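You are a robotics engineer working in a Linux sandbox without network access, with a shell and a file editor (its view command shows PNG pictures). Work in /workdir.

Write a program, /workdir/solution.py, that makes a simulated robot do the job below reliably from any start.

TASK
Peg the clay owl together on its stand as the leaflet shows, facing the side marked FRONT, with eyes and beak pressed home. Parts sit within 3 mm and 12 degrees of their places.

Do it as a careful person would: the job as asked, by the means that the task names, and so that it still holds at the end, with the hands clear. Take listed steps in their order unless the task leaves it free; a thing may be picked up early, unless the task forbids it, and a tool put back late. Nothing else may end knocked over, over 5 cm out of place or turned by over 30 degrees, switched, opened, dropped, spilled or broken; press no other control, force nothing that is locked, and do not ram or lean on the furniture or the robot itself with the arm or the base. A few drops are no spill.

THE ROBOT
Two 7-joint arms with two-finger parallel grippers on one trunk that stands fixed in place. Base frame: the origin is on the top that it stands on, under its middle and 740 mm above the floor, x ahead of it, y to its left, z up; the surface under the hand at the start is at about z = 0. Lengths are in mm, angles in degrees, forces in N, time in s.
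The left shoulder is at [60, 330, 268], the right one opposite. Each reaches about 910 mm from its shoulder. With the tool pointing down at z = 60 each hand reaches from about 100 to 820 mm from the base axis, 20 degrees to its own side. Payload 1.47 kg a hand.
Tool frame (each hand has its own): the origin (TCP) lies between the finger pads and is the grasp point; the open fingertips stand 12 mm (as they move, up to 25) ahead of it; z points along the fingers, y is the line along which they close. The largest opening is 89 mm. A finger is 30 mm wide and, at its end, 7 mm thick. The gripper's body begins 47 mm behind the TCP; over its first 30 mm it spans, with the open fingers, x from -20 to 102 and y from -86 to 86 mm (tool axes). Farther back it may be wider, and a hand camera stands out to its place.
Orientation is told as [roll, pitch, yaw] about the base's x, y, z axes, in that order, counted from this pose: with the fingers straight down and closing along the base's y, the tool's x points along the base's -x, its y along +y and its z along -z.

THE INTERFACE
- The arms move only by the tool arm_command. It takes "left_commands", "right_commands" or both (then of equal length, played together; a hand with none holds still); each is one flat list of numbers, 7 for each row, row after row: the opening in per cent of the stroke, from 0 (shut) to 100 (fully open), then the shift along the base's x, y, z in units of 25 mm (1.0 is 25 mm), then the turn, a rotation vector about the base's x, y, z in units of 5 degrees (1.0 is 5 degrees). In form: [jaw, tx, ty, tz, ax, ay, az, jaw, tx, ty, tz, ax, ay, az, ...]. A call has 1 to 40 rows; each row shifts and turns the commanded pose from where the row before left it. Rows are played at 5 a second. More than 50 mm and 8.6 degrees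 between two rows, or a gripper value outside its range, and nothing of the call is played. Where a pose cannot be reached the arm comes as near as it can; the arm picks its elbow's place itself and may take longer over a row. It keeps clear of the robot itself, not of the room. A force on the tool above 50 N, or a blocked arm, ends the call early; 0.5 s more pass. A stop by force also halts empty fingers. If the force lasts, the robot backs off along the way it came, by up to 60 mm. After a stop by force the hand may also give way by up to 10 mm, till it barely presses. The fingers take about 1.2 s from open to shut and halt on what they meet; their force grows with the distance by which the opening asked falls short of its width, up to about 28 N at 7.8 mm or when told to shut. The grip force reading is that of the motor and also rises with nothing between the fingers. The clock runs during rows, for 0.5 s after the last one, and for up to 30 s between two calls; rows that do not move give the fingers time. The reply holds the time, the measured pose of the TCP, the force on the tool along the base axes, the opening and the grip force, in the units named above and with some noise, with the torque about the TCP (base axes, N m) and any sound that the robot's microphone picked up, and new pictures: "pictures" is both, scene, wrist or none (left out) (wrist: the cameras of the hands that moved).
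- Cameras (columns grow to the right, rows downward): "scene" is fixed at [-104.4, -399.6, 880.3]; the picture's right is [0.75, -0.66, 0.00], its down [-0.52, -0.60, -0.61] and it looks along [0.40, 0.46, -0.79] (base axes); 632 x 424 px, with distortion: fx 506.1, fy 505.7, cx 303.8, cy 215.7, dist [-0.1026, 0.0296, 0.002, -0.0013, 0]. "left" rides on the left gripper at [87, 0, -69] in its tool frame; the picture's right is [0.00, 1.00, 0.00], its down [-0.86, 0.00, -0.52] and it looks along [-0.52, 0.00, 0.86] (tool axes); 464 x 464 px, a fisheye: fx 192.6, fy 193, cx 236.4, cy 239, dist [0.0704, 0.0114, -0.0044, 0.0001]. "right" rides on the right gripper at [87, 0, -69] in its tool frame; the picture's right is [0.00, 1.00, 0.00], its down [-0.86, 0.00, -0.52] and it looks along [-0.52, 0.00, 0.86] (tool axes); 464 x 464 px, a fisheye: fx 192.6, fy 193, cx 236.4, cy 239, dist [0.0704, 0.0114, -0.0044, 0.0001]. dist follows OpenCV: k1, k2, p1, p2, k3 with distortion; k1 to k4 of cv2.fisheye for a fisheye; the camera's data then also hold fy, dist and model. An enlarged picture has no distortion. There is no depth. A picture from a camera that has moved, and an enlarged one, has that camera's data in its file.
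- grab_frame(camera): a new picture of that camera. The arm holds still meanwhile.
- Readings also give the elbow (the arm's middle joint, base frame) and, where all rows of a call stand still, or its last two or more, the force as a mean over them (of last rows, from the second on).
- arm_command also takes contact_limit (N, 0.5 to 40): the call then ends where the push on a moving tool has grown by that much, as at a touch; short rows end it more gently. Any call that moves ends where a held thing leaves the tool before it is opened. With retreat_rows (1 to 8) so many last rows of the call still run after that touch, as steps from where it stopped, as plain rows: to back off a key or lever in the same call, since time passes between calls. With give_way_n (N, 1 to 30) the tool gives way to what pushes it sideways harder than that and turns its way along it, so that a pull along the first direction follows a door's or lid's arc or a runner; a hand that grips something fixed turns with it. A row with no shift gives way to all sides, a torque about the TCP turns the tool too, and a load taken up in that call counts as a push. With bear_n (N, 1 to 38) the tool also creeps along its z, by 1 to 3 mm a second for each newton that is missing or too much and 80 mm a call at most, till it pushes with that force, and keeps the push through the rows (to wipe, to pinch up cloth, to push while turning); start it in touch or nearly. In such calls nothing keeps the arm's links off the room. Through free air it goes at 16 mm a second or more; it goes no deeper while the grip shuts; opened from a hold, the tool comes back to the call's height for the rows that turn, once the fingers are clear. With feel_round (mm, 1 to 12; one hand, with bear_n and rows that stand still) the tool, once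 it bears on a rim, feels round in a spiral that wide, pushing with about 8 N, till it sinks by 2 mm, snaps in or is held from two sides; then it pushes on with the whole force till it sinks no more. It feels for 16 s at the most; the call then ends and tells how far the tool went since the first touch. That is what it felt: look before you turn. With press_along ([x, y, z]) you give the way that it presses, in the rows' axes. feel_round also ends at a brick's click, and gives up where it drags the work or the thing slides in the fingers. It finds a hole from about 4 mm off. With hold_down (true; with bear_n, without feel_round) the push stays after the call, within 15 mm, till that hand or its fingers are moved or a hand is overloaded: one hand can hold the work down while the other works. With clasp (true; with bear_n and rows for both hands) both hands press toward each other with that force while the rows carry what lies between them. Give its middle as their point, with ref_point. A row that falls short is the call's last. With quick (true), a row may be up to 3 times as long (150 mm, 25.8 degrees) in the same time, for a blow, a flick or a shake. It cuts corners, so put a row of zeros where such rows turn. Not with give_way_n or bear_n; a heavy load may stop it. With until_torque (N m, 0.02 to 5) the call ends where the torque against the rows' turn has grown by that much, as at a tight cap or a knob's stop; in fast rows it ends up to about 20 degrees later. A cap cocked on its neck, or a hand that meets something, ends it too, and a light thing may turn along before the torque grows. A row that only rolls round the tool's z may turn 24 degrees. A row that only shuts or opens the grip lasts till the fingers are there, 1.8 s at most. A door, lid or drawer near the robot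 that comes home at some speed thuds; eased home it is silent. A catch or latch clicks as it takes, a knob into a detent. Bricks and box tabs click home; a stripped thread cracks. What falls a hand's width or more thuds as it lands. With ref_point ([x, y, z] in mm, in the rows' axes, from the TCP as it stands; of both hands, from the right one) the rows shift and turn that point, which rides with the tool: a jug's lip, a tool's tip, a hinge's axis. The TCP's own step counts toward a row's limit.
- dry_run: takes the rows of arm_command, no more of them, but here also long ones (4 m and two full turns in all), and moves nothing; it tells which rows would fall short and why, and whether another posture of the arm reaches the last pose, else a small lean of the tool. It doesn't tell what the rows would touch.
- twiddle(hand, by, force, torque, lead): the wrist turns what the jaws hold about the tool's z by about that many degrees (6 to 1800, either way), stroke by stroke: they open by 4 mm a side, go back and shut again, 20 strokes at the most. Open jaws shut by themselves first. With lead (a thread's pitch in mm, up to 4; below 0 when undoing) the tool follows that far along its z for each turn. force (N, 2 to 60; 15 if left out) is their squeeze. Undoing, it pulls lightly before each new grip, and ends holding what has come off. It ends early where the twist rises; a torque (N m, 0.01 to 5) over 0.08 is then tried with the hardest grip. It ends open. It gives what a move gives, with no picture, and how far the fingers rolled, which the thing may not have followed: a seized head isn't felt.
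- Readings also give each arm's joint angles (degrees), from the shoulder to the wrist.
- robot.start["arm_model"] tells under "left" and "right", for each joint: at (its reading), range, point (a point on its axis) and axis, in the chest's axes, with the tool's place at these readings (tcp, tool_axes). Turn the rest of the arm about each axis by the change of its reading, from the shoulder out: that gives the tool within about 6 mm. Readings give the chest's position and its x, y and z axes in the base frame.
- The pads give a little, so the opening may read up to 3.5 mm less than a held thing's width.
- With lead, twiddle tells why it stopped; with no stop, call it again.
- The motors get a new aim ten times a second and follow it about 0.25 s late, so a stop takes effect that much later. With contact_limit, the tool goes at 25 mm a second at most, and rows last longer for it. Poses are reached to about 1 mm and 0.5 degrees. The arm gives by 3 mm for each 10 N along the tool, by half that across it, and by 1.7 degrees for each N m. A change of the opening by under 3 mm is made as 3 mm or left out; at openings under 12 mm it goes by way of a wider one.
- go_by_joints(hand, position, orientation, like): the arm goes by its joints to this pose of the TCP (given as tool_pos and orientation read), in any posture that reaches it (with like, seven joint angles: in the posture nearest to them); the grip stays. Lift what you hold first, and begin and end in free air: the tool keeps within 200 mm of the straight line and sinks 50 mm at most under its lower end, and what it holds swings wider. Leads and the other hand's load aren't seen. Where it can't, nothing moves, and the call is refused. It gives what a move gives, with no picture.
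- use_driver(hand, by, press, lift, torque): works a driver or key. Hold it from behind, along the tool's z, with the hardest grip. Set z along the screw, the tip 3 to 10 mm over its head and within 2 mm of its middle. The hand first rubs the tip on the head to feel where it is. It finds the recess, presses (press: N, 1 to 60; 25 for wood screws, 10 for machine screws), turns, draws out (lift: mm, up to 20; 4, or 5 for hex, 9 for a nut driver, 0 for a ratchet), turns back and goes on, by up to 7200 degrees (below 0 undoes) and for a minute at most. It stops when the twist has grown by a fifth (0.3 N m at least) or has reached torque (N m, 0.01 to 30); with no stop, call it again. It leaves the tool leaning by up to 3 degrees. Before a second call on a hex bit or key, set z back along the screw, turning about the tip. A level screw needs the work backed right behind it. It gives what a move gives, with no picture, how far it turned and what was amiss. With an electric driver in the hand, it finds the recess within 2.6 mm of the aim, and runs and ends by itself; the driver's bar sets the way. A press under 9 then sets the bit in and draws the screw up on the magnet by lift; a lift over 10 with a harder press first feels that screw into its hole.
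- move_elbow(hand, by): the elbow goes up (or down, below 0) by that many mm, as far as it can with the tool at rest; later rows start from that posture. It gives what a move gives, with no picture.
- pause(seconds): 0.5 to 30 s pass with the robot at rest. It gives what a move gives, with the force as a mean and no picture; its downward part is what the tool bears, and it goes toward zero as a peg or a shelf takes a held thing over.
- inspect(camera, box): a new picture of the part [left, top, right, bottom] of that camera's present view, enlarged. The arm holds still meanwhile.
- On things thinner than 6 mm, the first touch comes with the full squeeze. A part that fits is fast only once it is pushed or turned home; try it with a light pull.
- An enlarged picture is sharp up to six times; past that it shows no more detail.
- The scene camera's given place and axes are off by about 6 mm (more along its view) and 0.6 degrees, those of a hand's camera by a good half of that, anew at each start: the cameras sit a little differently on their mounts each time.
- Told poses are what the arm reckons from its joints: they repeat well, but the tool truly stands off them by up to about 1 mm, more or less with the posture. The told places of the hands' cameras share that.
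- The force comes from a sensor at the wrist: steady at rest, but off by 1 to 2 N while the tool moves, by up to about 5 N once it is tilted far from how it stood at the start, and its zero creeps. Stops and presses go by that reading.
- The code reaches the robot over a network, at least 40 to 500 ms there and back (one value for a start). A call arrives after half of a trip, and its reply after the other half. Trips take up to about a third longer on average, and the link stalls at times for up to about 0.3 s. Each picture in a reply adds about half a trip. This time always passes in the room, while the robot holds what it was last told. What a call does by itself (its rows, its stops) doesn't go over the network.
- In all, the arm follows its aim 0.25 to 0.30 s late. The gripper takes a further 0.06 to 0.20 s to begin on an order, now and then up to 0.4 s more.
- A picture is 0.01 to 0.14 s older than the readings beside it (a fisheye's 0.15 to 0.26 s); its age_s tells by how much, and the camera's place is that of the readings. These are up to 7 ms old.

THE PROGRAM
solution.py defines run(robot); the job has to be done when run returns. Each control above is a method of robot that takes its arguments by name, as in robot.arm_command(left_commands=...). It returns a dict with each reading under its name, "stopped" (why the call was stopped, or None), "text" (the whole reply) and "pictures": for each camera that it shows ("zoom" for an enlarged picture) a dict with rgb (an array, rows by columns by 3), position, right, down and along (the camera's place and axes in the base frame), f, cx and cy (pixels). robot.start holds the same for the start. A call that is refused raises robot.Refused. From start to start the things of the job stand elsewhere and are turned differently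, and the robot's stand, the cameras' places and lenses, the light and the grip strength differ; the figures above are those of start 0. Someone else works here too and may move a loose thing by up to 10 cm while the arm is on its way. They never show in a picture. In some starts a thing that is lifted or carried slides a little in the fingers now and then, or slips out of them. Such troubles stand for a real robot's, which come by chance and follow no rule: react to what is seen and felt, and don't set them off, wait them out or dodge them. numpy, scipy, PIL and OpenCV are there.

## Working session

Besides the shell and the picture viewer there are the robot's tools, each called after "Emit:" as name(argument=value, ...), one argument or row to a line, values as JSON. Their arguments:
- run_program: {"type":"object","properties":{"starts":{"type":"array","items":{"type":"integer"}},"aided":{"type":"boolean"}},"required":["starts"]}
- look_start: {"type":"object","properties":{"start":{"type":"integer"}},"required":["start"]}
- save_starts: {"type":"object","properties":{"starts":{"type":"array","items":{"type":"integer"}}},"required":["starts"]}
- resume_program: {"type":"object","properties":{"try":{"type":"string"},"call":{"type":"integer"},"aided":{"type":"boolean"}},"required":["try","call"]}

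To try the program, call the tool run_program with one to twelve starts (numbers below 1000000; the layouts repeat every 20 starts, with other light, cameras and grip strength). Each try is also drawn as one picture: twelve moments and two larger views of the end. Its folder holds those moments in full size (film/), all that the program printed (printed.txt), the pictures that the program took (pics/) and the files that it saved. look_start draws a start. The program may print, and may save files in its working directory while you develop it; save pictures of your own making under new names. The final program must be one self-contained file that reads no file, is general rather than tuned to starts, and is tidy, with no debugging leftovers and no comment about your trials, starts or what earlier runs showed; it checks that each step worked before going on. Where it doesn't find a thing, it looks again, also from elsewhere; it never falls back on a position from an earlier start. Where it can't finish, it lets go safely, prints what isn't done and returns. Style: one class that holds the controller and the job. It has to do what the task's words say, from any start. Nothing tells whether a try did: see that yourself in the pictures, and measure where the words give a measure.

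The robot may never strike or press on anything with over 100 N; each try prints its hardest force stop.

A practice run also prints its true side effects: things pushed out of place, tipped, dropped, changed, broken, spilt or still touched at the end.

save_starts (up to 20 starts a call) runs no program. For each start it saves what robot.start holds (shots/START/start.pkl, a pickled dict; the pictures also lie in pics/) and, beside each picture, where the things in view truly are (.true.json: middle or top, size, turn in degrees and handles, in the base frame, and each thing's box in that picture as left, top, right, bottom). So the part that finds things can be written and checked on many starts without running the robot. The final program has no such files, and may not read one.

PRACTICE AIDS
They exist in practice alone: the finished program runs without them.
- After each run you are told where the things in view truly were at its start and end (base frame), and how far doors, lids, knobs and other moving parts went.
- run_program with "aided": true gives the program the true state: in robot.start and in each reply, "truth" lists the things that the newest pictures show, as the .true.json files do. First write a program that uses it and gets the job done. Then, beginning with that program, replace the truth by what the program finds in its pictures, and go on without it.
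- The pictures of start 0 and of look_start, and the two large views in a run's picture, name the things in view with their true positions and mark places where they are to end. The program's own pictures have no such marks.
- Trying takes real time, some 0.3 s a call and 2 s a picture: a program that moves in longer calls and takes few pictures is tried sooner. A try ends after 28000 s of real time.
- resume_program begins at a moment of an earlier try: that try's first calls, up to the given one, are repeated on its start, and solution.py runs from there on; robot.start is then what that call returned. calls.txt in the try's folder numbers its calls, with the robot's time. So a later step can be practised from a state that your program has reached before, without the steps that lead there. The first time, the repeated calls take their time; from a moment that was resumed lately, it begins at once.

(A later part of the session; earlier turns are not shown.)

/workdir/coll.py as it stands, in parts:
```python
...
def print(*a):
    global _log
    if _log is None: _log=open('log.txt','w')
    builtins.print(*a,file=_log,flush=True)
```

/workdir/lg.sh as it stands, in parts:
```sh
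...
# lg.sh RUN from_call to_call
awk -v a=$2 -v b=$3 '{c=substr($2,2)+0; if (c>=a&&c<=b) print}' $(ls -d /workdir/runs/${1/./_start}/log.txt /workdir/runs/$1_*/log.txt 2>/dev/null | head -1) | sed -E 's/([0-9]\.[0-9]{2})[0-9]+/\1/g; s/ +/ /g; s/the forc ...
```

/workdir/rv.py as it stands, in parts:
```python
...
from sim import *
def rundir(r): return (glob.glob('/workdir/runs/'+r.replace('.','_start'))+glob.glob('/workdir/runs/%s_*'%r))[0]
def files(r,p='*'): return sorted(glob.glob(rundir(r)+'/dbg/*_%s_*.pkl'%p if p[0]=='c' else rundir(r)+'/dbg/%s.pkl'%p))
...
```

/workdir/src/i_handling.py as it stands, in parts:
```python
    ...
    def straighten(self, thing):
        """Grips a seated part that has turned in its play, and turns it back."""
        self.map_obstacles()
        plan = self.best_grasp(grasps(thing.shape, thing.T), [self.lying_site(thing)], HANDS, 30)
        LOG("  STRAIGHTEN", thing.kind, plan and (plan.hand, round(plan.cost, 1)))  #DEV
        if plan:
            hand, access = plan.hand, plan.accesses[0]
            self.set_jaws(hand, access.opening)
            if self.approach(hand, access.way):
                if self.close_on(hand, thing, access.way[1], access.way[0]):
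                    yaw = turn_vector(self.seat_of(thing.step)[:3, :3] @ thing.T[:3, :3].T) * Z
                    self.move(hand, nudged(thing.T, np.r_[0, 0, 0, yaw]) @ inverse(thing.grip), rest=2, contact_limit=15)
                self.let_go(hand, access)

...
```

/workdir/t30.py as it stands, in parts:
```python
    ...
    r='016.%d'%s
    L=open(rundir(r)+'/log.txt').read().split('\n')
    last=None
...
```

View /workdir/v/a.jpg

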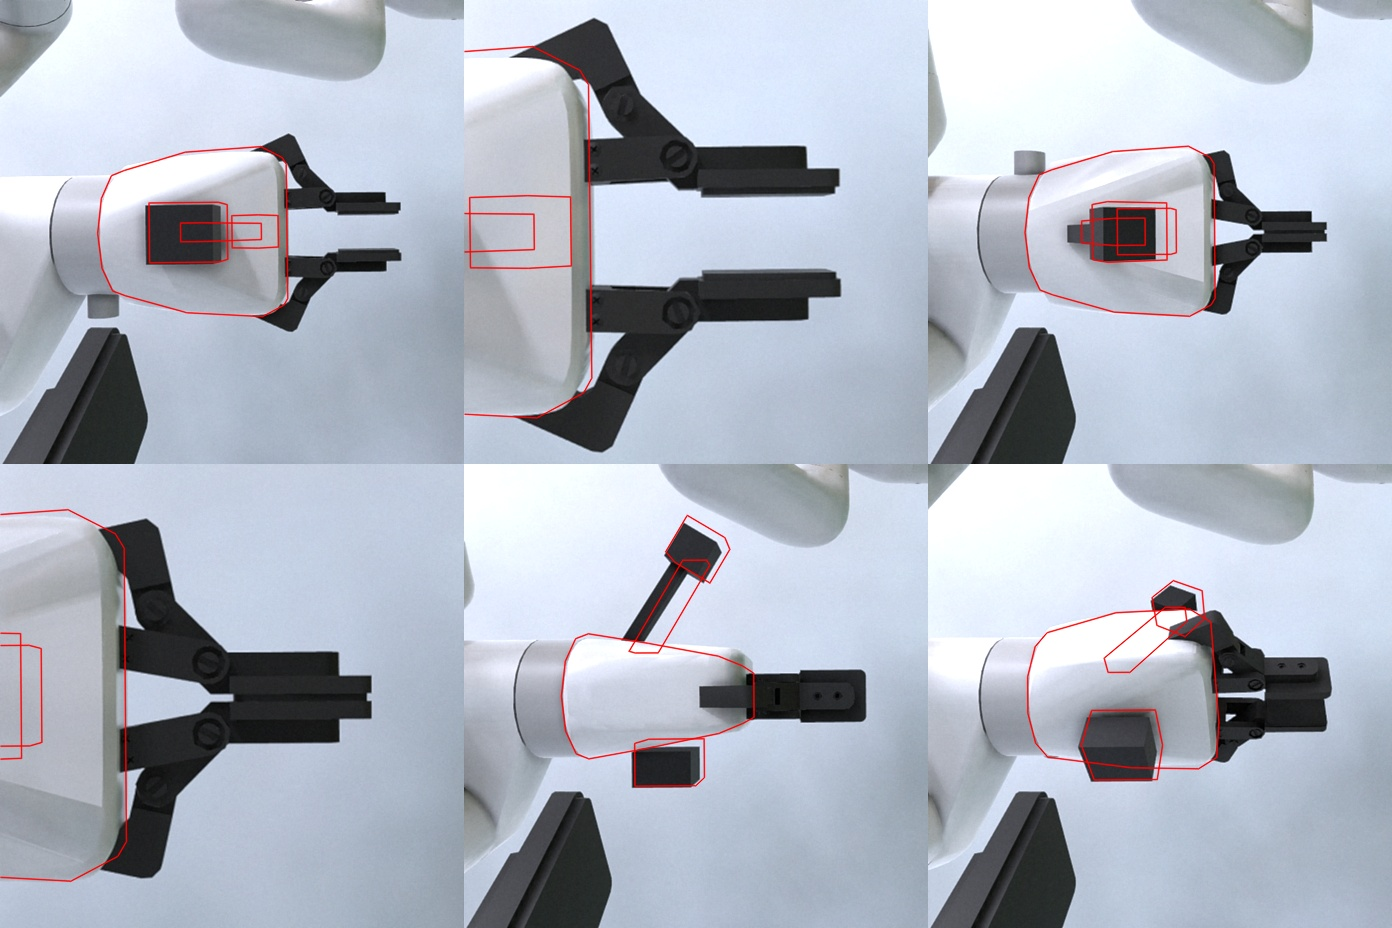

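```bash
cd /workdir; cat src/h_builder.py
```

```text
class OwlBuilder:
    """Finds the parts, plans the arms' moves and pegs the owl together."""

    def __init__(self, robot):
        self.robot, self.reply = robot, robot.start
        self.random = np.random.default_rng(1)
        self.jaws = {hand: 100.0 for hand in HANDS}
        self.held = {hand: None for hand in HANDS}
        self.things, self.walls, self.wall_solids, self.obstacles, self.strains = [], [], [], [], {}
        self.edges, self.setbacks, self.layings, self.meeting, self.snapped = None, [], 0, False, False
        pictures = robot.start["pictures"]
        self.gains = {camera: white_balance(picture["rgb"]) for camera, picture in pictures.items()}
        self.lenses = {hand: lens_of(pictures[hand]) for hand in HANDS}
        self.told_mounts = {hand: inverse(self.tool(hand)) @ camera_pose(pictures[hand]) for hand in HANDS}
        self.mounts = {hand: np.eye(4) for hand in HANDS}

    # ------------------------------------------------------------ readings and plain moves

    def tool(self, hand):
        return tool_pose(self.reply, hand)

    def joints(self, hand):
        return np.array(self.reply[hand + "_joint angles"], float)

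    def width(self, hand):
        return self.reply[hand + "_width"]

    def force(self, hand):
        return np.array(self.reply[hand + "_force"], float)

    def place(self, thing, T):
        """Notes a thing's new pose; the parts that it carries go along."""
        for part in self.things:
            if part.step and part.step.carrier == thing.kind:
                self.place(part, T @ inverse(thing.T) @ part.T)
        thing.T = T

    def note(self, reply):
        """Takes in new readings; tells whether the call ran to its end."""
        self.reply = reply
        self.snapped |= "snap" in str(reply.get("heard"))
        for hand, thing in self.held.items():
            if thing:
                self.place(thing, self.tool(hand) @ thing.grip)
        if reply["stopped"]: LOG("STOP", reply["stopped"][:90])  #DEV
        if "out of reach" in reply["text"]: LOG("SHORT", [l for l in reply["text"].split("\n") if "reach" in l or "angles" in l])  #DEV
        return not reply["stopped"] and "out of reach" not in reply["text"]

    def rows(self, hand, way, step):
        """Rows that take the tool straight from pose to pose, so many mm in each."""
        rows, A = [], self.tool(hand)
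        for B in np.reshape(way, (-1, 4, 4)):
            shift, turned = B[:3, 3] - A[:3, 3], turn_vector(B[:3, :3] @ A[:3, :3].T)
            count = int(max(1, np.ceil(norm(shift) / step), np.ceil(norm(turned) / 8)))
            rows += [[self.jaws[hand], *shift / count / 25, *turned / count / 5]] * count
            A = B
        return rows

    def can_follow(self, hand, way):
        reply = self.robot.dry_run(**{hand + "_commands": np.ravel(self.rows(hand, way, 30)[:40]).tolist()})
        if "would fall short" in reply["text"]: LOG("DRY", reply["text"][:250])  #DEV
        return "would meet" not in reply["text"]

    def move(self, hand, way, step=30.0, rest=0, **options):
        """Moves the tool along a way, then holds it for some rows; tells whether nothing stopped it."""
        rows = self.rows(hand, way, step) + [[self.jaws[hand]] + [0] * 6] * rest
        return all(self.note(self.robot.arm_command(**{hand + "_commands": np.ravel(rows[i:i + 40]).tolist()}, **options))
                   for i in range(0, len(rows), 40))

    def shift(self, hand, *shifts, **options):
        """Shifts the tool's aim by one vector after the other."""
        return self.move(hand, [shifted(self.tool(hand), by) for by in np.cumsum(shifts, 0)], **options)

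    def set_jaws(self, hand, opening):
        wanted = float(np.clip(100 * opening / STROKE, 0, 100))
        if wanted != self.jaws[hand]:
            self.jaws[hand] = wanted
            self.move(hand, [], rest=3)

    # ------------------------------------------------------------ keeping clear

    def named(self, kind):
        return next((thing for thing in self.things if thing.kind == kind), None)

    def standing(self, but=None):
        """The known things that are in no hand."""
        return [t for t in self.things if t is not but and all(t is not h for h in self.held.values())]

    def map_obstacles(self):
        self.strains = {}
        self.obstacles = self.walls + TRUNK_BOXES
        for thing in self.standing():
            if thing.kind == "leaflet":
                self.obstacles.append(box(thing.T @ spin(Y * 28), (-2, -215, 0), (300, 215, 303)))
            elif thing.shape.grips:
                self.obstacles.append(box(thing.T, thing.shape.hull.min(0), thing.shape.hull.max(0)))
            else:
                self.obstacles += [box(thing.T, p.middle - p.half, p.middle + p.half) for p in thing.shape.pieces[:3]]

    def on_tool(self, hand):
        """Balls that cover a hand and what it holds."""
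        balls, thing = hand_balls(self.width(hand)), self.held[hand]
        return np.r_[[[*apply(thing.grip, thing.shape.middle), thing.shape.reach]], balls] if thing else balls

    def ball_room(self, centres, radii, floor):
        """The least room that balls keep from the obstacles and from a height."""
        distance, low = centres[..., 2] - floor, max(floor + 10, (centres[..., 2] - radii).min() - 30)
        for block in self.obstacles:
            if block.top > low:
                distance = np.minimum(distance, box_distance(block, centres))
        return (distance - radii).min(-1)

    def room(self, hand, joints, working=False, other=None):
        """The room that an arm has to spare in each of some postures, also toward its limits and singular postures.

        At work the hand itself is checked elsewhere; on the way it keeps above all loose things, and clear
        of the other arm, which has the given postures or stands as it does."""
        centres, radii, links = arm_balls(hand, joints, hand_balls(24) if working else self.on_tool(hand))
        outer = (links >= 2) & (links < (8 if working else 9))
        margins = np.select([links == 8, links == 6], [10, 12 if working else 22], 32)
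        room = [self.ball_room(centres[:, outer], (radii + margins)[outer], 10 if working else FLIGHT_FLOOR),
                2 * (joint_room(np.atleast_2d(joints)) - 12), 300 * (agility(hand, joints) - 0.095)]
        for link, (first, last), gap in SELF_GAPS:
            a, b = links == link, (first <= links) & (links <= last)
            room.append(2 * (ball_gap(centres[:, a], radii[a], centres[:, b], radii[b]) - gap))
        theirs, their_radii, their_links = arm_balls(OTHER[hand], self.joints(OTHER[hand]) if other is None else other,
                                                     self.on_tool(OTHER[hand]))
        for our_last, their_last, gap in [(8, 8, 42)] if not working else MEETING_GAPS if self.meeting else [(8, 1, 42)]:
            a, b = links <= our_last, their_links <= their_last
            room.append(ball_gap(centres[:, a], radii[a], theirs[:, b].reshape(-1, 3), np.tile(their_radii[b], len(theirs))) - gap)
        return np.min(room, 0)

    def strain(self, hand, joints, working=False, other=None):
        """How awkward postures are; inf where they cannot be taken."""
        room, sag = self.room(hand, joints, working, other), elbow_sag(hand, joints)
        return np.where((room > 0) & (sag < 65), 4 * ramp(room, 30, 0) ** 2 + (sag / 28) ** 2, np.inf)

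    def try_sweeps(self, hand, starts, ends):
        """The postures in which the arm ends as its tool goes the way of some sweeps, and what each costs."""
        count = int((np.abs(ends - starts) * JOINT_EFFORT).max() / 4) + 3
        track = np.r_[starts[None], follow(hand, starts, tool_of(hand, np.linspace(starts, ends, count)[1:]))]
        room = self.room(hand, track.reshape(-1, 7)).reshape(count, -1)
        free = (room >= np.minimum(np.maximum.accumulate(room) - 2, 0)).all(0) & (room[-1] > 0)
        free &= np.abs(np.diff(track, axis=0)).max((0, 2)) < 15
        cost = 0.5 + norm((ends - starts) * JOINT_EFFORT) / 60 + 2 * ramp(room[count // 5:], 25, 0).max(0)
        return track[-1], np.where(free, cost, np.inf)

    def route(self, hand, goals, costs, judge):
        """Sweeps that take the tool to where one of the goal postures has it, and the arm to a posture that the judge likes.

        The arm places its elbow itself, by the least motion of its joints; so a tree of foreseen postures is grown."""
        nodes = [Record(joints=self.joints(hand), cost=0, legs=[], tried=np.zeros(len(goals)))]
        spurned = np.zeros(len(goals))
        for attempt in range(14):
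            joints = np.array([node.joints for node in nodes])
            hope = norm((joints[:, None] - goals) * JOINT_EFFORT) / 60 + [0.5 * node.cost + node.tried for node in nodes]
            hope += costs + spurned + self.random.normal(0, 0.3 + 0.1 * attempt, hope.shape)
            starts, chosen = np.unravel_index(np.argsort(hope, axis=None)[:16], hope.shape)
            ends, spent = self.try_sweeps(hand, joints[starts], goals[chosen])
            total = spent + costs[chosen] + [nodes[i].cost for i in starts]
            if total.min() < np.inf:
                total[total < np.inf] += judge(ends[total < np.inf])
            if total.min() < np.inf:
                k = total.argmin()
                return nodes[starts[k]].legs + [(joints[starts[k]], goals[chosen[k]])]
            for i, k in zip(starts, chosen):
                nodes[i].tried[k] = 100
            spurned += 0.6 * attempt * (norm((goals[:, None] - goals[chosen]) * JOINT_EFFORT).min(1) < 70)
            share = self.random.uniform(0.1, 1, (8, len(starts), 1))
            aims = (joints[starts] + share * (goals[chosen] - joints[starts])).reshape(-1, 7)
            aims += self.random.normal(0, 18 + 2 * attempt, aims.shape) / JOINT_EFFORT
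            aims = aims[self.strain(hand, aims) < np.inf][:20]
            if len(aims):
                starts = norm((joints[:, None] - aims) * JOINT_EFFORT).argmin(0)
                for i, aim, end, cost in zip(starts, aims, *self.try_sweeps(hand, joints[starts], aims)):
                    if cost < np.inf:
                        nodes.append(Record(joints=end, cost=nodes[i].cost + cost, legs=nodes[i].legs + [(joints[i], aim)],
                                            tried=np.zeros(len(goals))))
        LOG("no route", hand, len(nodes), len(goals))  #DEV
        return None

    def go(self, hand, goals, costs, judge):
        """Takes an arm through free air to about one of some postures; tells whether it got there."""
        for _ in range(4):
            legs = self.route(hand, goals, costs, judge)
            if not legs:
                return False
            for i, leg in enumerate(legs):
                way = sweep(hand, *leg)
                track = follow(hand, self.joints(hand), way)[:, 0]
                if i and self.room(hand, track).min() < -4 or not self.move(hand, way, step=48, rest=1):
                    break
                if np.abs(track[-1] - self.joints(hand)).max() > 8: LOG("QERR", hand, leg[0].round(), track[-1].round(), (self.joints(hand) - track[-1]).round(), self.room(hand, track).min())  #DEV
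            else:
                if judge(self.joints(hand)[None])[0] < np.inf:
                    return True
        return False

    def go_to_any(self, options, other=None):
        """Takes a hand to one of its tool poses, given as {hand: (poses, costs)}; gives the hand, or None."""
        found = []
        for hand, (poses, costs) in options.items():
            joints, which = postures(hand, poses, 18, 18, 40)
            costs = np.asarray(costs)[which] + (elbow_sag(hand, joints) / 28) ** 2
            hope = costs + norm((joints - self.joints(hand)) * JOINT_EFFORT) / 60
            order = np.argsort(hope)[:1500]
            strain = self.strain(hand, joints[order], other=other) if len(order) else np.zeros(0)
            order, strain = order[strain < np.inf][:300], strain[strain < np.inf][:300]
            if len(order):
                found.append(((hope[order] + strain).min(), hand, joints[order], costs[order] + strain / 2))
        for _, hand, goals, costs in sorted(found, key=lambda f: f[0]):
            if self.go(hand, goals, costs, lambda joints: self.strain(hand, joints, other=other)):
                return hand
        return None

    def make_way(self, hand, other):
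        """Parks an arm on its own side, clear of the given postures of the other one."""
        places = list(product((150, 280, 400), (260, 360, 460), (240, 380, 500), range(-135, 136, 45)))
        poses = [pose((x, -y * SIDE[hand], z), turn(Z * yaw) @ TOOL_DOWN) for x, y, z, yaw in places]
        return self.go_to_any({hand: (poses, [-y / 100 for _, y, _, _ in places])}, other)

    def track(self, hand, joints, way):
        """The postures, as (steps, N, 7), in which an arm at work follows a way from N given ones, and their strain."""
        steps = [T for A, B in zip(way, way[1:]) for T in straight(A, B, 25, 8)]
        track = np.r_[joints[None], follow(hand, joints, steps)]
        strain = self.strain(hand, track.reshape(-1, 7), True).reshape(len(track), -1).max(0)
        return track, np.where(np.abs(np.diff(track, axis=0)).max((0, 2)) < 20, strain, np.inf)

    def tracks_out(self, hand, way):
        """All tracks on which an arm can follow a way out into open air, and their strain."""
        joints = postures(hand, way[0], 8)[0]
        joints = joints[self.strain(hand, joints, True) < np.inf] if len(joints) else joints
        if not len(joints):
            return None, np.array([np.inf])
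        track, strain = self.track(hand, joints, way)
        centres, radii, links = arm_balls(hand, track[-1], np.zeros((0, 4)))
        high = self.ball_room(centres[:, links >= 5], radii[links >= 5] + 32, FLIGHT_FLOOR) > 0
        return track, np.where(high, strain, np.inf)

    def stage(self, hand, way):
        """Takes the hand to the outer end of a way, in a posture from which it can follow the way in."""
        self.map_obstacles()
        track, strain = self.tracks_out(hand, way)
        if strain.min() == np.inf:
            return False
        track, strain, other = track[:, strain < np.inf], strain[strain < np.inf], OTHER[hand]
        likely = track[:, np.argmin(strain + norm((track[-1] - self.joints(hand)) * JOINT_EFFORT) / 60)]
        for attempt in range(1 if self.meeting else 2):
            if attempt or self.crowds(hand, likely):
                swept = np.r_[likely, np.linspace(self.joints(hand), likely[-1], 5)]
                if not (self.make_way(other, swept) or self.make_way(other, likely)):
                    continue
            if self.go(hand, track[-1], strain / 2, lambda joints: self.track(hand, joints, way[::-1])[1]):
                inward = self.track(hand, self.joints(hand)[None], way[::-1])[0][:, 0]
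                return (not self.crowds(hand, inward) or self.make_way(other, inward)) and self.can_follow(hand, way[::-1])
< truncated lines 258-273 >
...), TRUNK.pieces)], slack=(0.6, 0.06), shown=None)

    def camera(self, hand):
        return Record(T=self.tool(hand) @ self.told_mounts[hand] @ self.mounts[hand], lens=self.lenses[hand])

    def frame(self, hand):
        return self.view_of(hand, self.robot.grab_frame(camera=hand)["pictures"][hand])

    def zoom(self, hand, point, size):
        """An enlarged view of what lies within so many mm about a point."""
        camera = self.camera(hand)
        half = np.clip(np.arctan(size / 2 / norm(point - camera.T[:3, 3])) * camera.lens.K[0, 0], 38, 130)
        middle = np.clip(project(camera, point), half, 464 - half)
        edges = np.r_[middle - half, middle + half].round().astype(int).tolist()
        return self.view_of(hand, self.robot.inspect(camera=hand, box=edges)["pictures"]["zoom"])

    def sees(self, hand, point, solids, farthest=420):
        camera = self.camera(hand).T
        way = point - camera[:3, 3]
        return (norm(way) < farthest and angle_between(way, camera[:3, 2]) < 45
                and not hidden(camera[:3, 3], point + 12 * all_round(6), robot_solids(self.reply), 6).any()
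                and not hidden(camera[:3, 3], point[None], solids).any())

    def aim(self, points, earlier=(), hands=HANDS, heights=(52, 75), distance=250, but=None, other=None):
        """Brings a free hand's camera to where it sees the points from a new side; gives that hand, or None."""
        self.map_obstacles()
        points = np.atleast_2d(points)
        hands = [hand for hand in hands if not self.held[hand]]
        solids = as_solids(t for t in self.things if t is not but) + [(np.eye(4), TRUNK.pieces)]
        solids += robot_solids(self.reply, [hand for hand in HANDS if hand not in hands])
        sides = []
        for around, height in product(np.arange(0, 360, 15) + self.random.uniform(0, 15), heights):
            side = turn(Z * around) @ turn(-Y * height) @ X
            cost = 25 * hidden(points[0] + side * distance, points, solids, 1.0, 3.0).mean()
            for view in earlier:
                cost += 12 * ramp(abs(unit(view.T[:3, 3] - points[0]) @ side), 0.4, 1) ** 2
            sides.append((cost, side))
        sides.sort(key=lambda s: s[0])
        for chosen, reach in ((sides[:len(sides) // 2], distance), (sides, 1.4 * distance)):
            cameras = np.array([pose(points[0] + side * reach, turn_onto(Z, -side)) for _, side in chosen])
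            cameras = (cameras[:, None] @ CAMERA_TURNS).reshape(-1, 4, 4)
            costs = np.repeat([cost for cost, _ in chosen], len(CAMERA_TURNS))
            hand = self.go_to_any({h: (cameras @ inverse(self.told_mounts[h]), costs) for h in hands}, other)
            if hand:
                return hand
        return None

    def look_round(self, point, size, count, views=(), **options):
        """Adds enlarged views of a point, from different sides, till there are so many."""
        views = list(views)
        for _ in range(count - len(views)):
            hand = self.aim(point, views, **options)
            if hand:
                views.append(self.zoom(hand, point, size))
        return views

    # ------------------------------------------------------------ learning what is where

    def find_room(self, frames):
        """Finds the walls, the stand, the leaflet and the peg blocks, as far as they are not known."""
        self.edges, (left_wall, right_wall) = table_edges(frames)
        (_, right), (far, left) = self.edges
        spans = (((far - 8, -2000, -50), (2000, 2000, 2000)),
                 ((-2000, left - 5, -50), (2000, 2000, 2000 if left_wall else 60)),
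                 ((-2000, -2000, -50), (2000, right + 5, 2000 if right_wall else 60)))
        self.walls = [box(np.eye(4), *span) for span in spans]
        self.wall_solids = [(np.eye(4), [piece(corners(*span), None) for span in spans])]
        self.find_fixtures(frames)

    def find_fixtures(self, frames):
        for kind in FOOTPRINTS:
            T = None if self.named(kind) else find_fixture(kind, frames, self.standing(), self.edges)
            if T is not None:
                self.things.append(new_thing(kind, T, (8, 8, 0.25, 0.1, 0.1, 4)))

    def fit_fixture(self, thing, views, turns, mounts=None):
        """Fits a large thing closely, trying it turned in so many ways."""
        trials = [new_thing(thing.kind, thing.T @ spin(Z * 360 * k / turns), thing.doubt) for k in range(turns)]
        for trial in trials:
            trial.mounts = mounts and dict(mounts)
            adjust([trial], views, self.standing(thing), (14, 9, 6, 3, 2, 1, 1), trial.mounts)
        best = max(trials, key=lambda trial: trial.agreement)
        LOG("fixture", thing.kind, best.T[:3, 3], [round(t.agreement, 2) for t in trials])  #DEV
        if not mounts: SHOW(thing.kind, views, [best])  #DEV
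        if best.agreement > 0.4:
            thing.T, thing.agreement = best.T, best.agreement
            if mounts:
                mounts.update(best.mounts)

    def finger_view(self, hand):
        """A camera's view of its own fingertips, as if the hand were high above the room."""
        view = self.zoom(hand, apply(self.tool(hand), (15, 0, 5)), 135)
        view.T, view.slack, view.robot = ALOFT @ inverse(self.tool(hand)) @ view.T, (0.15, 0.05), []
        return view

    def calibrate(self):
        """Measures the stand, and by it and the fingers how each camera sits on its hand."""
        stand, views, close = self.named("stand"), [], []
        self.mounts = {hand: np.eye(4) for hand in HANDS}
        for hand in HANDS:
            self.set_jaws(hand, STROKE)
            own = []
            for count, heights in ((2, (60, 85)), (4, (38, 50))):
                own = self.look_round(apply(stand.T, 45 * Z), 200, count, own, hands=[hand], heights=heights, but=stand)
                close.append(self.finger_view(hand))
            views += own
            self.make_way(hand, None)
        self.fit_fixture(stand, views, 4, self.mounts)
        for view in views + close:
            view.T = view.T @ self.mounts[view.hand]
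        fingers = Record(shape=FINGER_SIDES, T=ALOFT, doubt=(0.01, 0.01))
        adjust([stand, fingers], views + close, self.standing(stand), (4, 3, 2, 1, 1), self.mounts)
        SHOW("calib", views + close, [stand, fingers]) if not setattr(fingers, "kind", "stand") else 0; LOG("fingers", fingers.agreement, stand.T[:3, 3])  #DEV
        LOG("mounts", [(m[:3, 3], turn_vector(m[:3, :3])) for m in self.mounts.values()])  #DEV
        return stand.agreement > 0.6

    def overlook(self, spread):
        """Wide views of the whole table from above."""
        frames = []
        (_, right), (far, left) = self.edges
        for hand, y in (("left", min(left - 250, 280)), ("right", max(right + 250, -280))):
            for x in (170, far - 300):
                point = np.array([x, y, 0]) + self.random.uniform(-spread, spread, 3) * [1, 2, 0]
                if self.aim(point, hands=[hand], heights=(80,), distance=380):
                    frames.append(self.frame(hand))
        return frames

    def missing(self):
        kinds = [step.kind for step in STEPS]
        return [kind for kind in SHAPES if sum(t.kind == kind for t in self.things) < kinds.count(kind)]

    def spots(self, frames):
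        """Places where wide views show clay that belongs to no known thing, the likeliest first."""
        spots = []
        for frame in frames:
            for patch in patches(from_above(frame), self.things, 5):
                place = patch.place[:2]
                if (place > np.maximum(self.edges[0] + 15, (-60, -900))).all() and (place < self.edges[1] - 20).all():
                    spot = next((s for s in spots if s.colour == patch.colour
                                 and off_line(patch, s.place) < 12 + 0.4 * np.sqrt(s.area)), None)
                    if spot is None:
                        spots.append(spot := Record(**vars(patch), lines=[], views=[]))
                    spot.lines.append(patch)
                    place = crossing(spot.lines)
                    spot.place = place if 0 < place[2] < 130 else min(spot.lines, key=lambda p: p.way[2]).place
                    spot.area = np.median([p.area for p in spot.lines])
        return sorted(spots, key=lambda s: -min(s.area, 300) * min(len(s.lines), 3) / (2 if s.colour == "grey" else 1))

    def supports(self):
        return [t for t in self.things if t.kind in ("stand", "low block", "tall block")]

    def examine(self, spot, waiting):
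        """Looks closely at a spot and takes in the parts that lie there; the waiting spots share the looks."""
        for count in (2, 3, 5):
            kinds = [kind for kind in self.missing() if (SHAPES[kind].colour == "grey") == (spot.colour == "grey")]
            if not kinds:
                return
            for _ in range(count - len(spot.views)):
                hand = self.aim(spot.place + 8 * Z, spot.views)
                for s in [spot] + waiting if hand else ():
                    sight = self.camera(hand).T[:3, 3] - s.place
                    if s is spot or (len(s.views) < 2 and len(s.lines) > 1 and unit(sight)[2] > 0.7
                                     and self.sees(hand, s.place + 15 * Z, as_solids(self.things))
                                     and all(angle_between(sight, v.T[:3, 3] - s.place) > 30 for v in s.views)):
                        s.views.append(self.zoom(hand, s.place, 50 + np.sqrt(s.area)))
            while kinds:
                seen = [[p for p in patches(view, self.things, 1.5, spot.place[2])
                         if (p.colour == "grey") == (spot.colour == "grey") and p.area > 70
                         and off_line(p, spot.place) < 20 + 0.4 * np.sqrt(spot.area)] for view in spot.views]
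                sets = [s for s in product(*[s[:4] for s in seen if s]) if len(s) > 1]
                if not sets:
                    if any(seen) and count == 2:
                        break
                    return
                lines = min(sets, key=lambda s: sum(off_line(p, crossing(s)) + 0.1 * off_line(p, spot.place) for p in s))
                kinds.sort(key=lambda k: abs(np.log(SHAPES[k].area / max(p.area for p in lines)))
                           + 3 * np.mean([SHAPES[k].colour != p.colour for p in lines]))
                thing = recognise(kinds, spot.views, self.things, crossing(lines), max(p.area for p in lines), self.random)
                LOG("examine", spot.place, spot.colour, round(spot.area), len(spot.views), thing and (thing.kind, round(thing.agreement, 2), middle_of(thing), round(angle_between(thing.T[:3, 2], Z)), lowest(thing.shape, thing.T).round(1))); SHOW("examine", spot.views, [thing] if thing else [])  #DEV
                if not thing or thing.agreement < {2: 0.8, 3: 0.7, 5: 0.55}[count]:
                    if count == 3 and (not thing or thing.agreement < 0.3):
                        return
                    break
                self.take_in(thing, spot.views)
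                kinds = [kind for kind in kinds if kind in self.missing()]

    def take_in(self, thing, views):
        """Adds a part to the known things; the body's front is told by its dots."""
        height = lowest(thing.shape, thing.T)
        if abs(height) < 2.4:
            thing.T = shifted(thing.T, -Z * height * 0.8)
        if thing.shape.twins == 0:
            thing.T = min((thing.T @ spin(Z * a) for a in range(180)), key=lambda T: abs(T[2, 0]))
        self.things.append(thing)
        for _ in range(4) if thing.kind == "body" else ():
            sides = thing.T, thing.T @ spin(Z * 180)
            front, back = ([c - 1.1 for c in (breast_contrast(T, view) for view in views) if c] for T in sides)
            LOG("dots", np.round(front, 2), np.round(back, 2))  #DEV
            if max(front + back, default=0) > 0.03:
                thing.T = sides[int(sum(back) > sum(front))]
                break
            views = self.look_round(middle_of(thing), 100, len(views) + 1, views, heights=(40,), but=thing)
        thing.step = next((step for step in STEPS if not self.seated(step) and self.sits(thing, step)), None)

    def gather(self, frames=()):
        """Looks for the parts whose places are not known, from new places each time."""
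        for attempt in range(4):
            if not self.missing():
                return
            frames = frames if frames and not attempt else self.overlook(40 * attempt)
            for frame in frames:
                self.unmoved(frame)
            self.find_fixtures(frames)
            for thing in self.supports():
                if not thing.agreement:
                    views = self.look_round(middle_of(thing), 2.3 * thing.shape.reach, 2, distance=300, but=thing)
                    self.fit_fixture(thing, views, 2 // thing.shape.twins)
            spots = self.spots(frames)[:18]
            LOG("spots", [(s.place.round(), s.colour, round(s.area), len(s.lines)) for s in spots])  #DEV
            while spots:
                spot = spots.pop(0)
                if all(norm(middle_of(t) - spot.place) > 0.6 * t.shape.reach for t in self.things if t.shape.grips):
                    self.examine(spot, spots[:12])

    def forget(self, thing):
        LOG("forget", thing.kind)  #DEV
        self.things = [t for t in self.things if t is not thing]

    def unmoved(self, frame):
        """Forgets the loose things that a wide view shows to be gone; tells whether all are still there."""
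        gone = []
        for thing in self.standing():
            points = apply(thing.T, thing.shape.core)
            way = points - frame.T[:3, 3]
            shown = (angle_between(way, frame.T[:3, 2]) < 58) & (norm(way) < 25 * thing.shape.reach)
            shown &= ~hidden(frame.T[:3, 3], points, frame.robot + as_solids(t for t in self.things if t is not thing), 3, 25)
            bare = likeness(sample(frame.rgb, project(frame, points)[None])[0], "green") > 0.5
            if thing.step is None and thing.kind != "stand" and (bare & shown).sum() > 0.35 * len(points):
                gone.append(thing)
        for thing in gone:
            self.forget(thing)
        return not gone

    def get_bearings(self):
        """Learns the room and the cameras' mounts, and finds all parts; tells whether the stand was found."""
        frames = [self.view_of(camera, picture) for camera, picture in self.robot.start["pictures"].items()]
        self.find_room(frames)
        for attempt in range(3):
            if self.named("stand") and self.calibrate():
                frames = self.overlook(0)
                self.forget(self.named("leaflet"))
                self.find_room(frames + [self.view_of("scene", self.robot.start["pictures"]["scene"])])
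                self.gather(frames)
                return True
            frames += self.overlook(30 * attempt)
            self.things = []
            self.find_room(frames)
        return False
```

```bash
cd /workdir && cat src/g_grasps.py; grep -n "def hand_balls" -A16 src/b_arm.py
```

```text
# ---------------------------------------------------------------- grasps

STROKE = 88.8
LEAST_GAP = 0.7
FLIGHT_FLOOR = 62.0
PASSING_COST, LAYING_COST, UTMOST_COST = 6.0, 19.0, 32.0
ALOFT = pose(5000 * Z)
UPRIGHT = np.zeros(7)
JOINT_EFFORT = np.array([1.3, 1.3, 1, 1, 0.8, 0.8, 0.6])
CAMERA_TURNS = np.array([spin(Z * roll) @ spin(-X * nod) for roll in range(0, 360, 45) for nod in (0, 28)])
MISSES = np.array(list(product(np.arange(-4, 4.1, 0.25), repeat=2)))
PAD_PLACES = np.array(list(product((0, -5, 5, -8.5, 8.5, -10.5, 10.5, -12, 12, -13.2, 13.2), (3, 4, 5, 6.5, 8.5, 12, 18))))


def fingertip(opening):
    return knuckle(opening)[1] + 60.8


@lru_cache(None)
def hand_points(shut, opened, fine):
    """Points on the hand as it opens from one width to another, each with the room that it is to keep."""
    out = []
    for i, part in enumerate(hand_pieces(shut)[:2] + hand_pieces(opened)):
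        points = surface(part.points, 2.5 if i < 4 else 6.0) if fine else part.points
        out.append(np.c_[points, 4 * ramp(points[:, 2], 5, -40)])
    return np.concatenate(out)


def gaps(points, poses, solids):
    """For each of some poses, the least room that points keep from the table and the solids, up to 4 mm."""
    poses = np.reshape(poses, (-1, 4, 4))
    world = points[:, :3] @ poses[:, :3, :3].transpose(0, 2, 1) + poses[:, None, :3, 3]
    gap, alive = np.minimum((world[..., 2] - points[:, 3]).min(1), 4), np.zeros(2 * len(poses))
    for T, part in ((T, part) for T, pieces in solids for part in pieces):
        if (gap > -0.7).sum() < 0.7 * len(alive):
            alive = np.flatnonzero(gap > -0.7)
            if not len(alive):
                break
            cloud = np.ascontiguousarray(world[alive].reshape(-1, 3).T)
            low, high = cloud.min(1), cloud.max(1)
        centre, half = apply(T, part.middle), np.abs(T[:3, :3]) @ part.half + 8
        if (centre + half > low).all() and (centre - half < high).all():
            near = np.flatnonzero(np.abs(cloud[2] - centre[2]) < half[2])
            near = near[(np.abs(cloud[0, near] - centre[0]) < half[0]) & (np.abs(cloud[1, near] - centre[1]) < half[1])]
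            if len(near):
                room = piece_distance(part, (cloud[:, near].T - T[:3, 3]) @ T[:3, :3]) - points[near % len(points), 3]
                np.minimum.at(gap, alive[near // len(points)], room)
    return gap


def gap_cost(gap):
    return np.where(gap < LEAST_GAP, np.inf, 1.3 * np.maximum(2.5 - gap, 0) ** 2)


def new_grasp(tool, width, cost=0.0, play=3, slack=0.0):
    """A hold on a part: the tool's pose in the part's axes, and the width between the pads.

    The jaws must open by play to free the part; by slack the hand may come closer to things than else."""
    return Record(tool=tool, width=round(width), cost=cost, bound=cost, key=tool.tobytes(), play=play, slack=slack)


def proper_pinches(shape, up):
    """Pinches by a part's grips: (middle, line through the contacts, closing axis, dislike)."""
    for middle, axis, dislike in shape.grips:
        slope = 90 - angle_between(axis, up)
        for slant in (0,) if not 4 < abs(slope) < 50 else (0, slope / 2, np.clip(slope, -30, 30)):
            yield middle, axis, turn(unit(np.cross(up, axis)) * slant) @ axis, dislike + 0.15 * abs(slant)


def makeshift_pinches(shape, up):
    """Level pinches from any side, in which a part may turn somewhat."""
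    for closing in ring(1, 0, 24)[:12] @ turn_onto(up, Z):
        along = shape.skin @ closing
        a, b = (shape.skin[side * along > (side * along).max() - 0.4].mean(0) for side in (1, -1))
        yield (a + b) / 2, unit(a - b), closing, 6 + 0.2 * angle_between(a - b, closing)


def grasps(shape, T, pinches=proper_pinches):
    """Ways to hold a part that lies at T, the best first."""
    up, out = T[2, :3], []
    for middle, axis, closing, dislike in pinches(shape, up):
        skin = shape.skin - middle
        across = np.abs(skin @ closing)
        half = across[norm(np.cross(skin, axis)) < 3].max(initial=1)
        skin, across = skin[across > half - 0.5], across[across > half - 0.5]
        for sign, lean in product((1, -1) if shape.twins or abs(up[2]) < 0.98 else (1,), range(0, 360, 10)):
            R = turn_onto(Y, closing) @ turn(Y * lean) @ np.diag([sign, sign, 1])
            tilt = angle_between(R[:, 2], -up)
            if tilt > 92:
                continue
            x, z = (skin @ R[:, ::2]).T[:, None] + (PAD_PLACES * [1, -1]).T[..., None]
            widths = 2 * (across * ((np.abs(x) < 15.7) & (z < 0.5) & (z > -40))).max(1)
            edges = (np.abs(PAD_PLACES) * [-1, 1] + [15.2, 0] - np.abs(half * axis @ R[:, ::2])) / (2 if shape.bulky else 1)
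            costs = (dislike + (tilt / 45) ** 2 + (R[:, 0] @ up < -0.3)
                     + (0.3 * np.maximum(7 - edges, 0) ** 2 + 0.02 * np.abs(PAD_PLACES)).sum(1))
            for (aside, depth), width, cost in zip(PAD_PLACES, widths, costs):
                if 0 < width < 2 * half + 2.8:
                    out.append(new_grasp(pose(middle - R @ (aside, 0, fingertip(width) - depth), R), width, cost))
    for width in {g.width for g in out}:
        same = [g for g in out if g.width == width]
        for g, cost in zip(same, gap_cost(gaps(hand_points(width, width + 5, False), [T @ g.tool for g in same], []))):
            g.bound = g.cost + cost
    return sorted((g for g in out if g.bound < np.inf), key=lambda g: g.bound)


def twins_of(shape, T):
    count = shape.twins or 24
    return np.array([T @ spin(Z * 360 * k / count) for k in range(count)])


def presses(shape):
    """Ways to set the shut fingers just over a part's top, with their tips or an edge."""
    tip, top = fingertip(0), shape.hull[shape.hull[:, 2].argmax()] * (0, shape.twins == 1, 1) + 2.5 * Z
    touches = {180: (0, 0, tip), 90: (15.2, 0, tip - 7), -90: (-15.2, 0, tip - 7)}
    turns = product(range(0, 360, 30) if shape.twins else (0,), touches)
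    return [new_grasp(pose(top) @ spin(Z * roll) @ spin(Y * lean) @ inverse(pose(touches[lean])), 0) for roll, lean in turns]


def new_site(shape, poses, solids, costs=0.0, outs=32 * Z, partner=None, play=5):
    """A place of a part: the poses that it may have there, what stands round it, and each pose's cost and first shift out."""
    return Record(shape=shape, poses=np.array(poses), solids=solids, costs=np.broadcast_to(costs, len(poses)),
                  outs=np.broadcast_to(outs, (len(poses), 3)), partner=partner, play=play, rough={}, checked={})


def passing_site(shape, partner):
    """A part in mid-air, while the other hand has a grasp on it."""
    return new_site(shape, twins_of(shape, ALOFT), [(ALOFT @ partner.tool, hand_pieces(partner.width))], partner=partner)


def parting(shape, grasp, partner):
    """The way, in a part's axes, on which a hand comes to it and leaves while the other hand is at it; or None."""
    ours, theirs = (np.c_[apply(g.tool, hand_balls(g.width)[:, :3]), hand_balls(g.width)[:, 3]] for g in (grasp, partner))
    rear = hand_balls(0)[:, 2] < -60
    for out in -grasp.tool[:3, 2], unit(partner.tool[:3, 2] - grasp.tool[:3, 2]), partner.tool[:3, 2]:
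        lengths = np.array([0, 3, 7, 12, 20, 32, 50, 75, 100, 120, 140, 170, 200])
        centres = ours[:, :3] + lengths[:, None, None] * out
        clear = ball_gap(centres, ours[:, 3], theirs[:, :3], theirs[:, 3]) > 52 + shape.reach
        if not clear[-1] or min(ball_gap(centres[:, rear], ours[rear, 3], theirs[:, :3], theirs[:, 3]).min(),
                                ball_gap(centres, ours[:, 3], theirs[rear, :3], theirs[rear, 3]).min()) < 5:
            continue
        gap = 4
        for a, b, way in ((grasp, partner, out), (partner, grasp, -out)):
            passage = [shifted(ALOFT @ a.tool, way * length) for length in lengths[:7]]
            if gap > LEAST_GAP:
                gap = min(gap, gaps(hand_points(a.width, a.width + 10, True), passage, passing_site(shape, b).solids).min() - 1,
                          gaps(hand_points(a.width + 10, a.width + 10, True), passage, [(ALOFT, shape.pieces)]).min())
        if gap > LEAST_GAP:
            return Record(cost=float(gap_cost(gap)), opening=grasp.width + 10,
                          way=np.array([shifted(grasp.tool, out * length) for length in (0, 32, lengths[clear.argmax()])]))
    return None


def rough_costs(site, options):
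    """What each of some grasps costs at each pose of a site, going by the room round the corners of the hand."""
    fresh = [g for g in options if g.key not in site.rough]
    for width in {g.width for g in fresh}:
        same = [g for g in fresh if g.width == width]
        gap = gaps(hand_points(width, width + site.play, False), [site.poses @ g.tool for g in same], site.solids)
        for g, room in zip(same, gap.reshape(len(same), -1)):
            site.rough[g.key] = site.costs + gap_cost(room + g.slack)
    return [site.rough[g.key] for g in options]


def laid(shape, place, R, above):
    """The pose of a part that is so far over a place on the table."""
    T = pose((*place, 0), R) @ pose(-shape.middle)
    return shifted(T, Z * (above - lowest(shape, T)))


def misfit(shape, T, seat):
    """Where a part sits in its seat's axes, and by what angle it is turned from it."""
    off = inverse(seat) @ nearest_twin(shape, T, seat)
    return off[:3, 3], angle_of(off)
165:def hand_balls(opening):
166-    """A rough hull of the gripper and its camera, as balls in the tool's axes."""
167-    y, z = knuckle(opening)
168-    half = [(0, 14, -125, 42), (0, 20, -95, 38), (0, 25, -68, 30), (0, y - 4, z, 22),
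169-            (0, y - 18, z + 24, 20), (7, y - 22, z + 51, 12), (-7, y - 22, z + 51, 12)]
170-    camera = [(50, 0, -112, 20), (70, 0, -95, 20), (92, 0, -78, 26)]
171-    return np.array(half + [(a, -b, c, r) for a, b, c, r in half] + camera, float)
172-
173-
174-def arm_balls(hand, joints, on_tool):
175-    """Centres (N, balls, 3), radii and links of the balls that cover an arm and what rides on its tool."""
176-    R, p = link_frames(hand, joints)
177-    links = np.r_[BALL_LINK, np.full(len(on_tool), 8)]
178-    local = np.r_[ARM_BALLS[:, 1:4] * [1, SIDE[hand], 1], on_tool[:, :3]]
179-    return p[:, links] + np.einsum("nbij,bj->nbi", R[:, links], local), np.r_[ARM_BALLS[:, 4], on_tool[:, 3]], links
180-
181-
```

```bash
cd /workdir && cat > sm.py <<'E'
"compact summary of a run's log: sm.py 016.2 ..."
import sys,re,glob
for r in sys.argv[1:]:
  for d in sorted(glob.glob('/workdir/runs/'+(r.replace('.','_start') if '.' in r else r+'_*')),key=lambda d:int(d.split('start')[1])):
    out=[]; 
    for l in open(d+'/log.txt'):
        l=re.sub(r' +',' ',l.replace('[ ','[')).strip(); w=l.split(' ')
        if len(w)<3: continue
        c=w[1]; num=lambda s:[float(x) for x in re.findall(r'-?\d+\.?\d*(?:e[-+]\d+)?',s)]
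        rest=' '.join(w[3:]); k=w[2]
        if k=='====': out.append('\n %s %s %s:'%(c,w[4],w[5]) if w[3]=='STEP' else '\n'+rest)
        elif k=='PLAN': out.append('%s-%s%.0f'%(w[4][0].upper(),w[5],float(w[6])))
        elif k=='push': n=num(rest); out.append('p%.0f'%n[3])
        elif k=='lean': n=num(rest); out.append('(%.0f,%.0f,%.0f)'%tuple(n[:3]))
        elif k=='deliver': out.append('PASS' if 'PASS' in l else 'd-' if w[4]=='None' else 'd%.0f'%num(rest)[0])
        elif k=='off': out.append('o' if num(rest)[-1]>-0.6 else 'o!gap')
        elif k=='SEATED': out.append('S%.1f'%num(rest)[2])
        elif k=='home': out.append('h'+w[3])
        elif k=='no': out.append('nr')
        elif k=='STOP':
            if 'changed by' not in l: out.append('STOP@%s[%s]'%(c,rest[25:80]))
        elif k=='refit':
            a=num(rest)[1]
            if a<0.65: out.append('fit%.2f@%s'%(a,c))
        elif k=='forget':
            if w[3]!='leaflet': out.append('forget-'+w[3])
        elif k in('LOST','NOSTAGE','DRY','QERR','SHORT','UNSEEN','PRESS','STRAIGHTEN','lay','hidden','NOOFFER','SHOVE','BUMP'): out.append(k+'@'+c)
    s=' '.join(out); L=s.split('\n')
    if '-a' not in sys.argv:
        L=[x for x in L if not re.fullmatch(r' c\d+ \d+ \w+:( nr)* [LR]-(direct|pass)\d+( PASS)? d\d+( nr| o)+ p-?\d( h\d+)* S-?[01]\.\d( S-?[01]\.\d)* ?',x)]
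    print('==',d.split('/')[-1],'\n'.join(L))
E
python3 sm.py 016
```

```text
== 016_start0 forget-body 
 c111 0 foot: L-direct5 d4 nr o o p6 (0,-0,0) p1 S0.4 
 c147 1 foot: R-lay19 d- lay@c159 forget-foot R-direct16 d4 o nr o p2 S0.3 
 c456 9 beak: R-direct11 fit0.60@c463 fit0.55@c468 d2 o o p1 h20 S0.1 
 c544 11 tuft: L-lay36 PASS d0 o o p-0 S0.1 S-0.4 S-0.3 S-0.6 S-0.6 S0.2 S0.1 S-0.6 S0.7 S0.2 S0.3 S0.1 S0.2
== 016_start2 nr 
 c130 0 foot: L-direct5 d2 o nr o p9 (0,-4,5) p8 (2,1,-1) p8 (-0,-0,4) p9 (-0,-0,2) p10 (-1,-2,5) p10 (-1,-1,3) p12 (-1,-1,4) p3 (-5,-6,4) p3 S0.9 
 c196 1 foot: L-lay19 d- lay@c207 forget-foot L-direct10 d4 o nr nr o p12 (-1,-0,2) p13 (-1,-1,4) p14 (1,1,3) p12 (-1,-1,3) p12 (-1,-0,3) p12 (-2,-1,4) p12 (-2,-1,4) p12 (0,0,3) p12 (-1,-1,4) p12 (1,-1,3) p12 (-2,-1,4) p12 (-2,-1,4) d10 o!gap d- lay@c312 forget-foot R-direct10 d4 o nr o p13 (1,-0,2) p12 (1,-2,5) p12 (-0,1,0) p11 (-0,0,0) p9 (-1,2,1) p12 (1,-2,5) p12 (1,-3,5) p12 (0,-1,3) p11 (1,-2,5) p6 (2,1,3) p6 (1,-2,5) p6 S0.6 
 c563 6 head: R-direct1 fit0.00@c571 forget-head R-direct1 d0 o o p0 S0.1 
 c632 7 eye: R-direct8 d0 nr STOP@c650[and): the held thing left the tool; the commanded pose ] QERR@c651 LOST@c657 forget-eye R-direct8 d0 o o p-0 h20 S0.5 
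 c785 9 beak: L-direct11 fit0.64@c792 forget-beak L-direct11 forget-beak L-direct11 fit0.48@c849 d- lay@c854 forget-beak L-pass29 STOP@c892[nd): the held thing left the tool; the commanded pose i] LOST@c892 forget-beak forget-beak L-pass28 PASS d6 o o p1 h20 S0.2 
== 016_start3 QERR@c36 nr 
 c106 0 foot: L-direct6 d5 fit0.53@c124 o nr fit0.55@c129 o p3 S1.2 
 c136 1 foot: R-lay19 d- lay@c147 forget-foot R-lay29 d- lay@c178 QERR@c179 forget-foot R-direct14 d4 nr o nr nr o p14 (8,-11,17) p13 (2,1,0) p14 (2,-3,1) p14 (2,-1,0) p14 (-3,-2,1) STOP@c244[and): the force on the tool passed its limit at 56 N (t] p13 (3,-2,0) p11 STOP@c250[and): the force on the tool passed its limit at 58 N (t] (3,-6,9) p10 (1,-2,-2) STOP@c256[and): the force on the tool passed its limit at 50 N (t] p9 STOP@c258[and): the force on the tool passed its limit at 50 N (t] (-0,0,0) p8 (1,-2,3) p8 (-0,-1,5) p9 (1,-1,6) LOST@c275 forget-foot 
 c414 5 wing: L-makeshift47 STOP@c429[nd): the held thing left the tool; the commanded pose i] LOST@c429 forget-wing forget-wing R-makeshift43 d- lay@c452 forget-wing L-direct3 d1 o o p0 S0.3 
 c521 6 head: R-direct1 nr nr d0 o nr o p0 S0.2 
 c681 10 tuft: L-pass12 nr nr nr nr L-pass12 nr nr nr nr R-pass13 PASS d0 o o p-0 S0.2 
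== 016_start4 
 c133 0 foot: L-direct5 d4 o nr nr o p9 (1,0,0) p10 (-0,-4,4) p8 (-0,1,-0) p8 (3,1,-0) p9 (0,-4,4) p9 (0,-1,4) p11 (-1,-2,5) p9 (-1,1,2) p9 (-2,-0,4) p6 (1,-1,4) p5 (0,1,4) p4 S7.3 S7.6 forget-foot R-direct4 fit0.63@c237 d6 fit0.55@c245 o o p10 (-0,-0,-0) p11 (2,0,4) p2 S0.0 
 c265 1 foot: R-direct12 d5 o!gap d- lay@c285 forget-foot L-direct10 d7 o nr o p4 S0.1 
 c454 5 wing: R-pass28 PASS d1 o o p10 (-0,-0,0) p10 (-0,0,0) p1 S0.0 
 c648 10 tuft: L-pass11 nr PASS d0 o o p-0 S0.1 
== 016_start10 
 c98 0 foot: L-pass14 PASS fit0.56@c126 d2 o o p2 S-0.6 
 c152 1 foot: L-lay19 fit0.64@c166 d- lay@c166 forget-foot L-direct11 d7 o o p12 (-2,-1,4) p11 (2,1,2) p12 (-1,0,4) p10 (-1,-1,2) p9 (-2,-0,4) p12 (0,2,3) p12 (-1,-0,4) p12 (0,0,3) p12 (-2,-0,4) p12 (0,1,3) p12 (0,1,3) p12 (-1,0,4) d14 o!gap d- lay@c278 forget-foot R-direct9 d3 o nr o p10 (-0,0,0) p10 (1,0,0) p2 S-0.0 
 c447 5 wing: L-makeshift33 d- lay@c461 forget-wing L-direct3 d1 o o p-0 S-0.0 
 c586 8 eye: R-direct9 nr d1 o o p9 (0,-0,0) p1 h20 S0.4 
 c667 10 tuft: L-pass20 nr nr PASS d0 o o p-0 S0.2 
== 016_start11 
 c105 0 foot: R-direct6 nr nr R-direct6 d2 o o p0 S-0.1 
 c136 1 foot: R-lay19 d- lay@c151 forget-foot R-direct10 d3 nr o nr o p15 (1,-2,4) p14 (2,-2,5) p12 (2,-3,5) p12 (-1,-0,3) p12 (1,-2,5) p12 (1,-2,5) p12 (1,-1,5) p12 (1,-2,5) p12 (1,-2,5) p12 (1,-2,5) p12 (1,-2,5) p12 (0,-0,4) d10 nr o!gap d- lay@c257 forget-foot R-direct12 d6 o!gap d- lay@c302 forget-foot R-direct22 d16 o nr o p10 (2,-3,4) p10 (0,0,-1) p8 (-0,-0,-1) p12 (1,-1,4) p12 (-1,-2,2) p7 (1,-3,7) p6 (-0,1,2) p6 S0.2 
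 c520 5 wing: R-makeshift38 L-makeshift39 nr nr R-makeshift44 L-makeshift45 nr nr R-makeshift47 d- lay@c537 forget-wing R-direct3 d0 o o p0 S0.0 
 c725 9 beak: R-direct12 d1 o o p9 (0,0,-0) p1 h20 S0.2 
 c770 10 tuft: L-pass13 nr nr PASS d0 o o p0 S0.1 
 c820 11 tuft: R-pass18 QERR@c826 PASS d0 o o p-0 S0.1 S-0.3 S-0.1 S-0.3 S-0.4 S-0.0 S-0.0 S-0.5 S0.5 S0.3 S0.2 S0.1 S0.2
```

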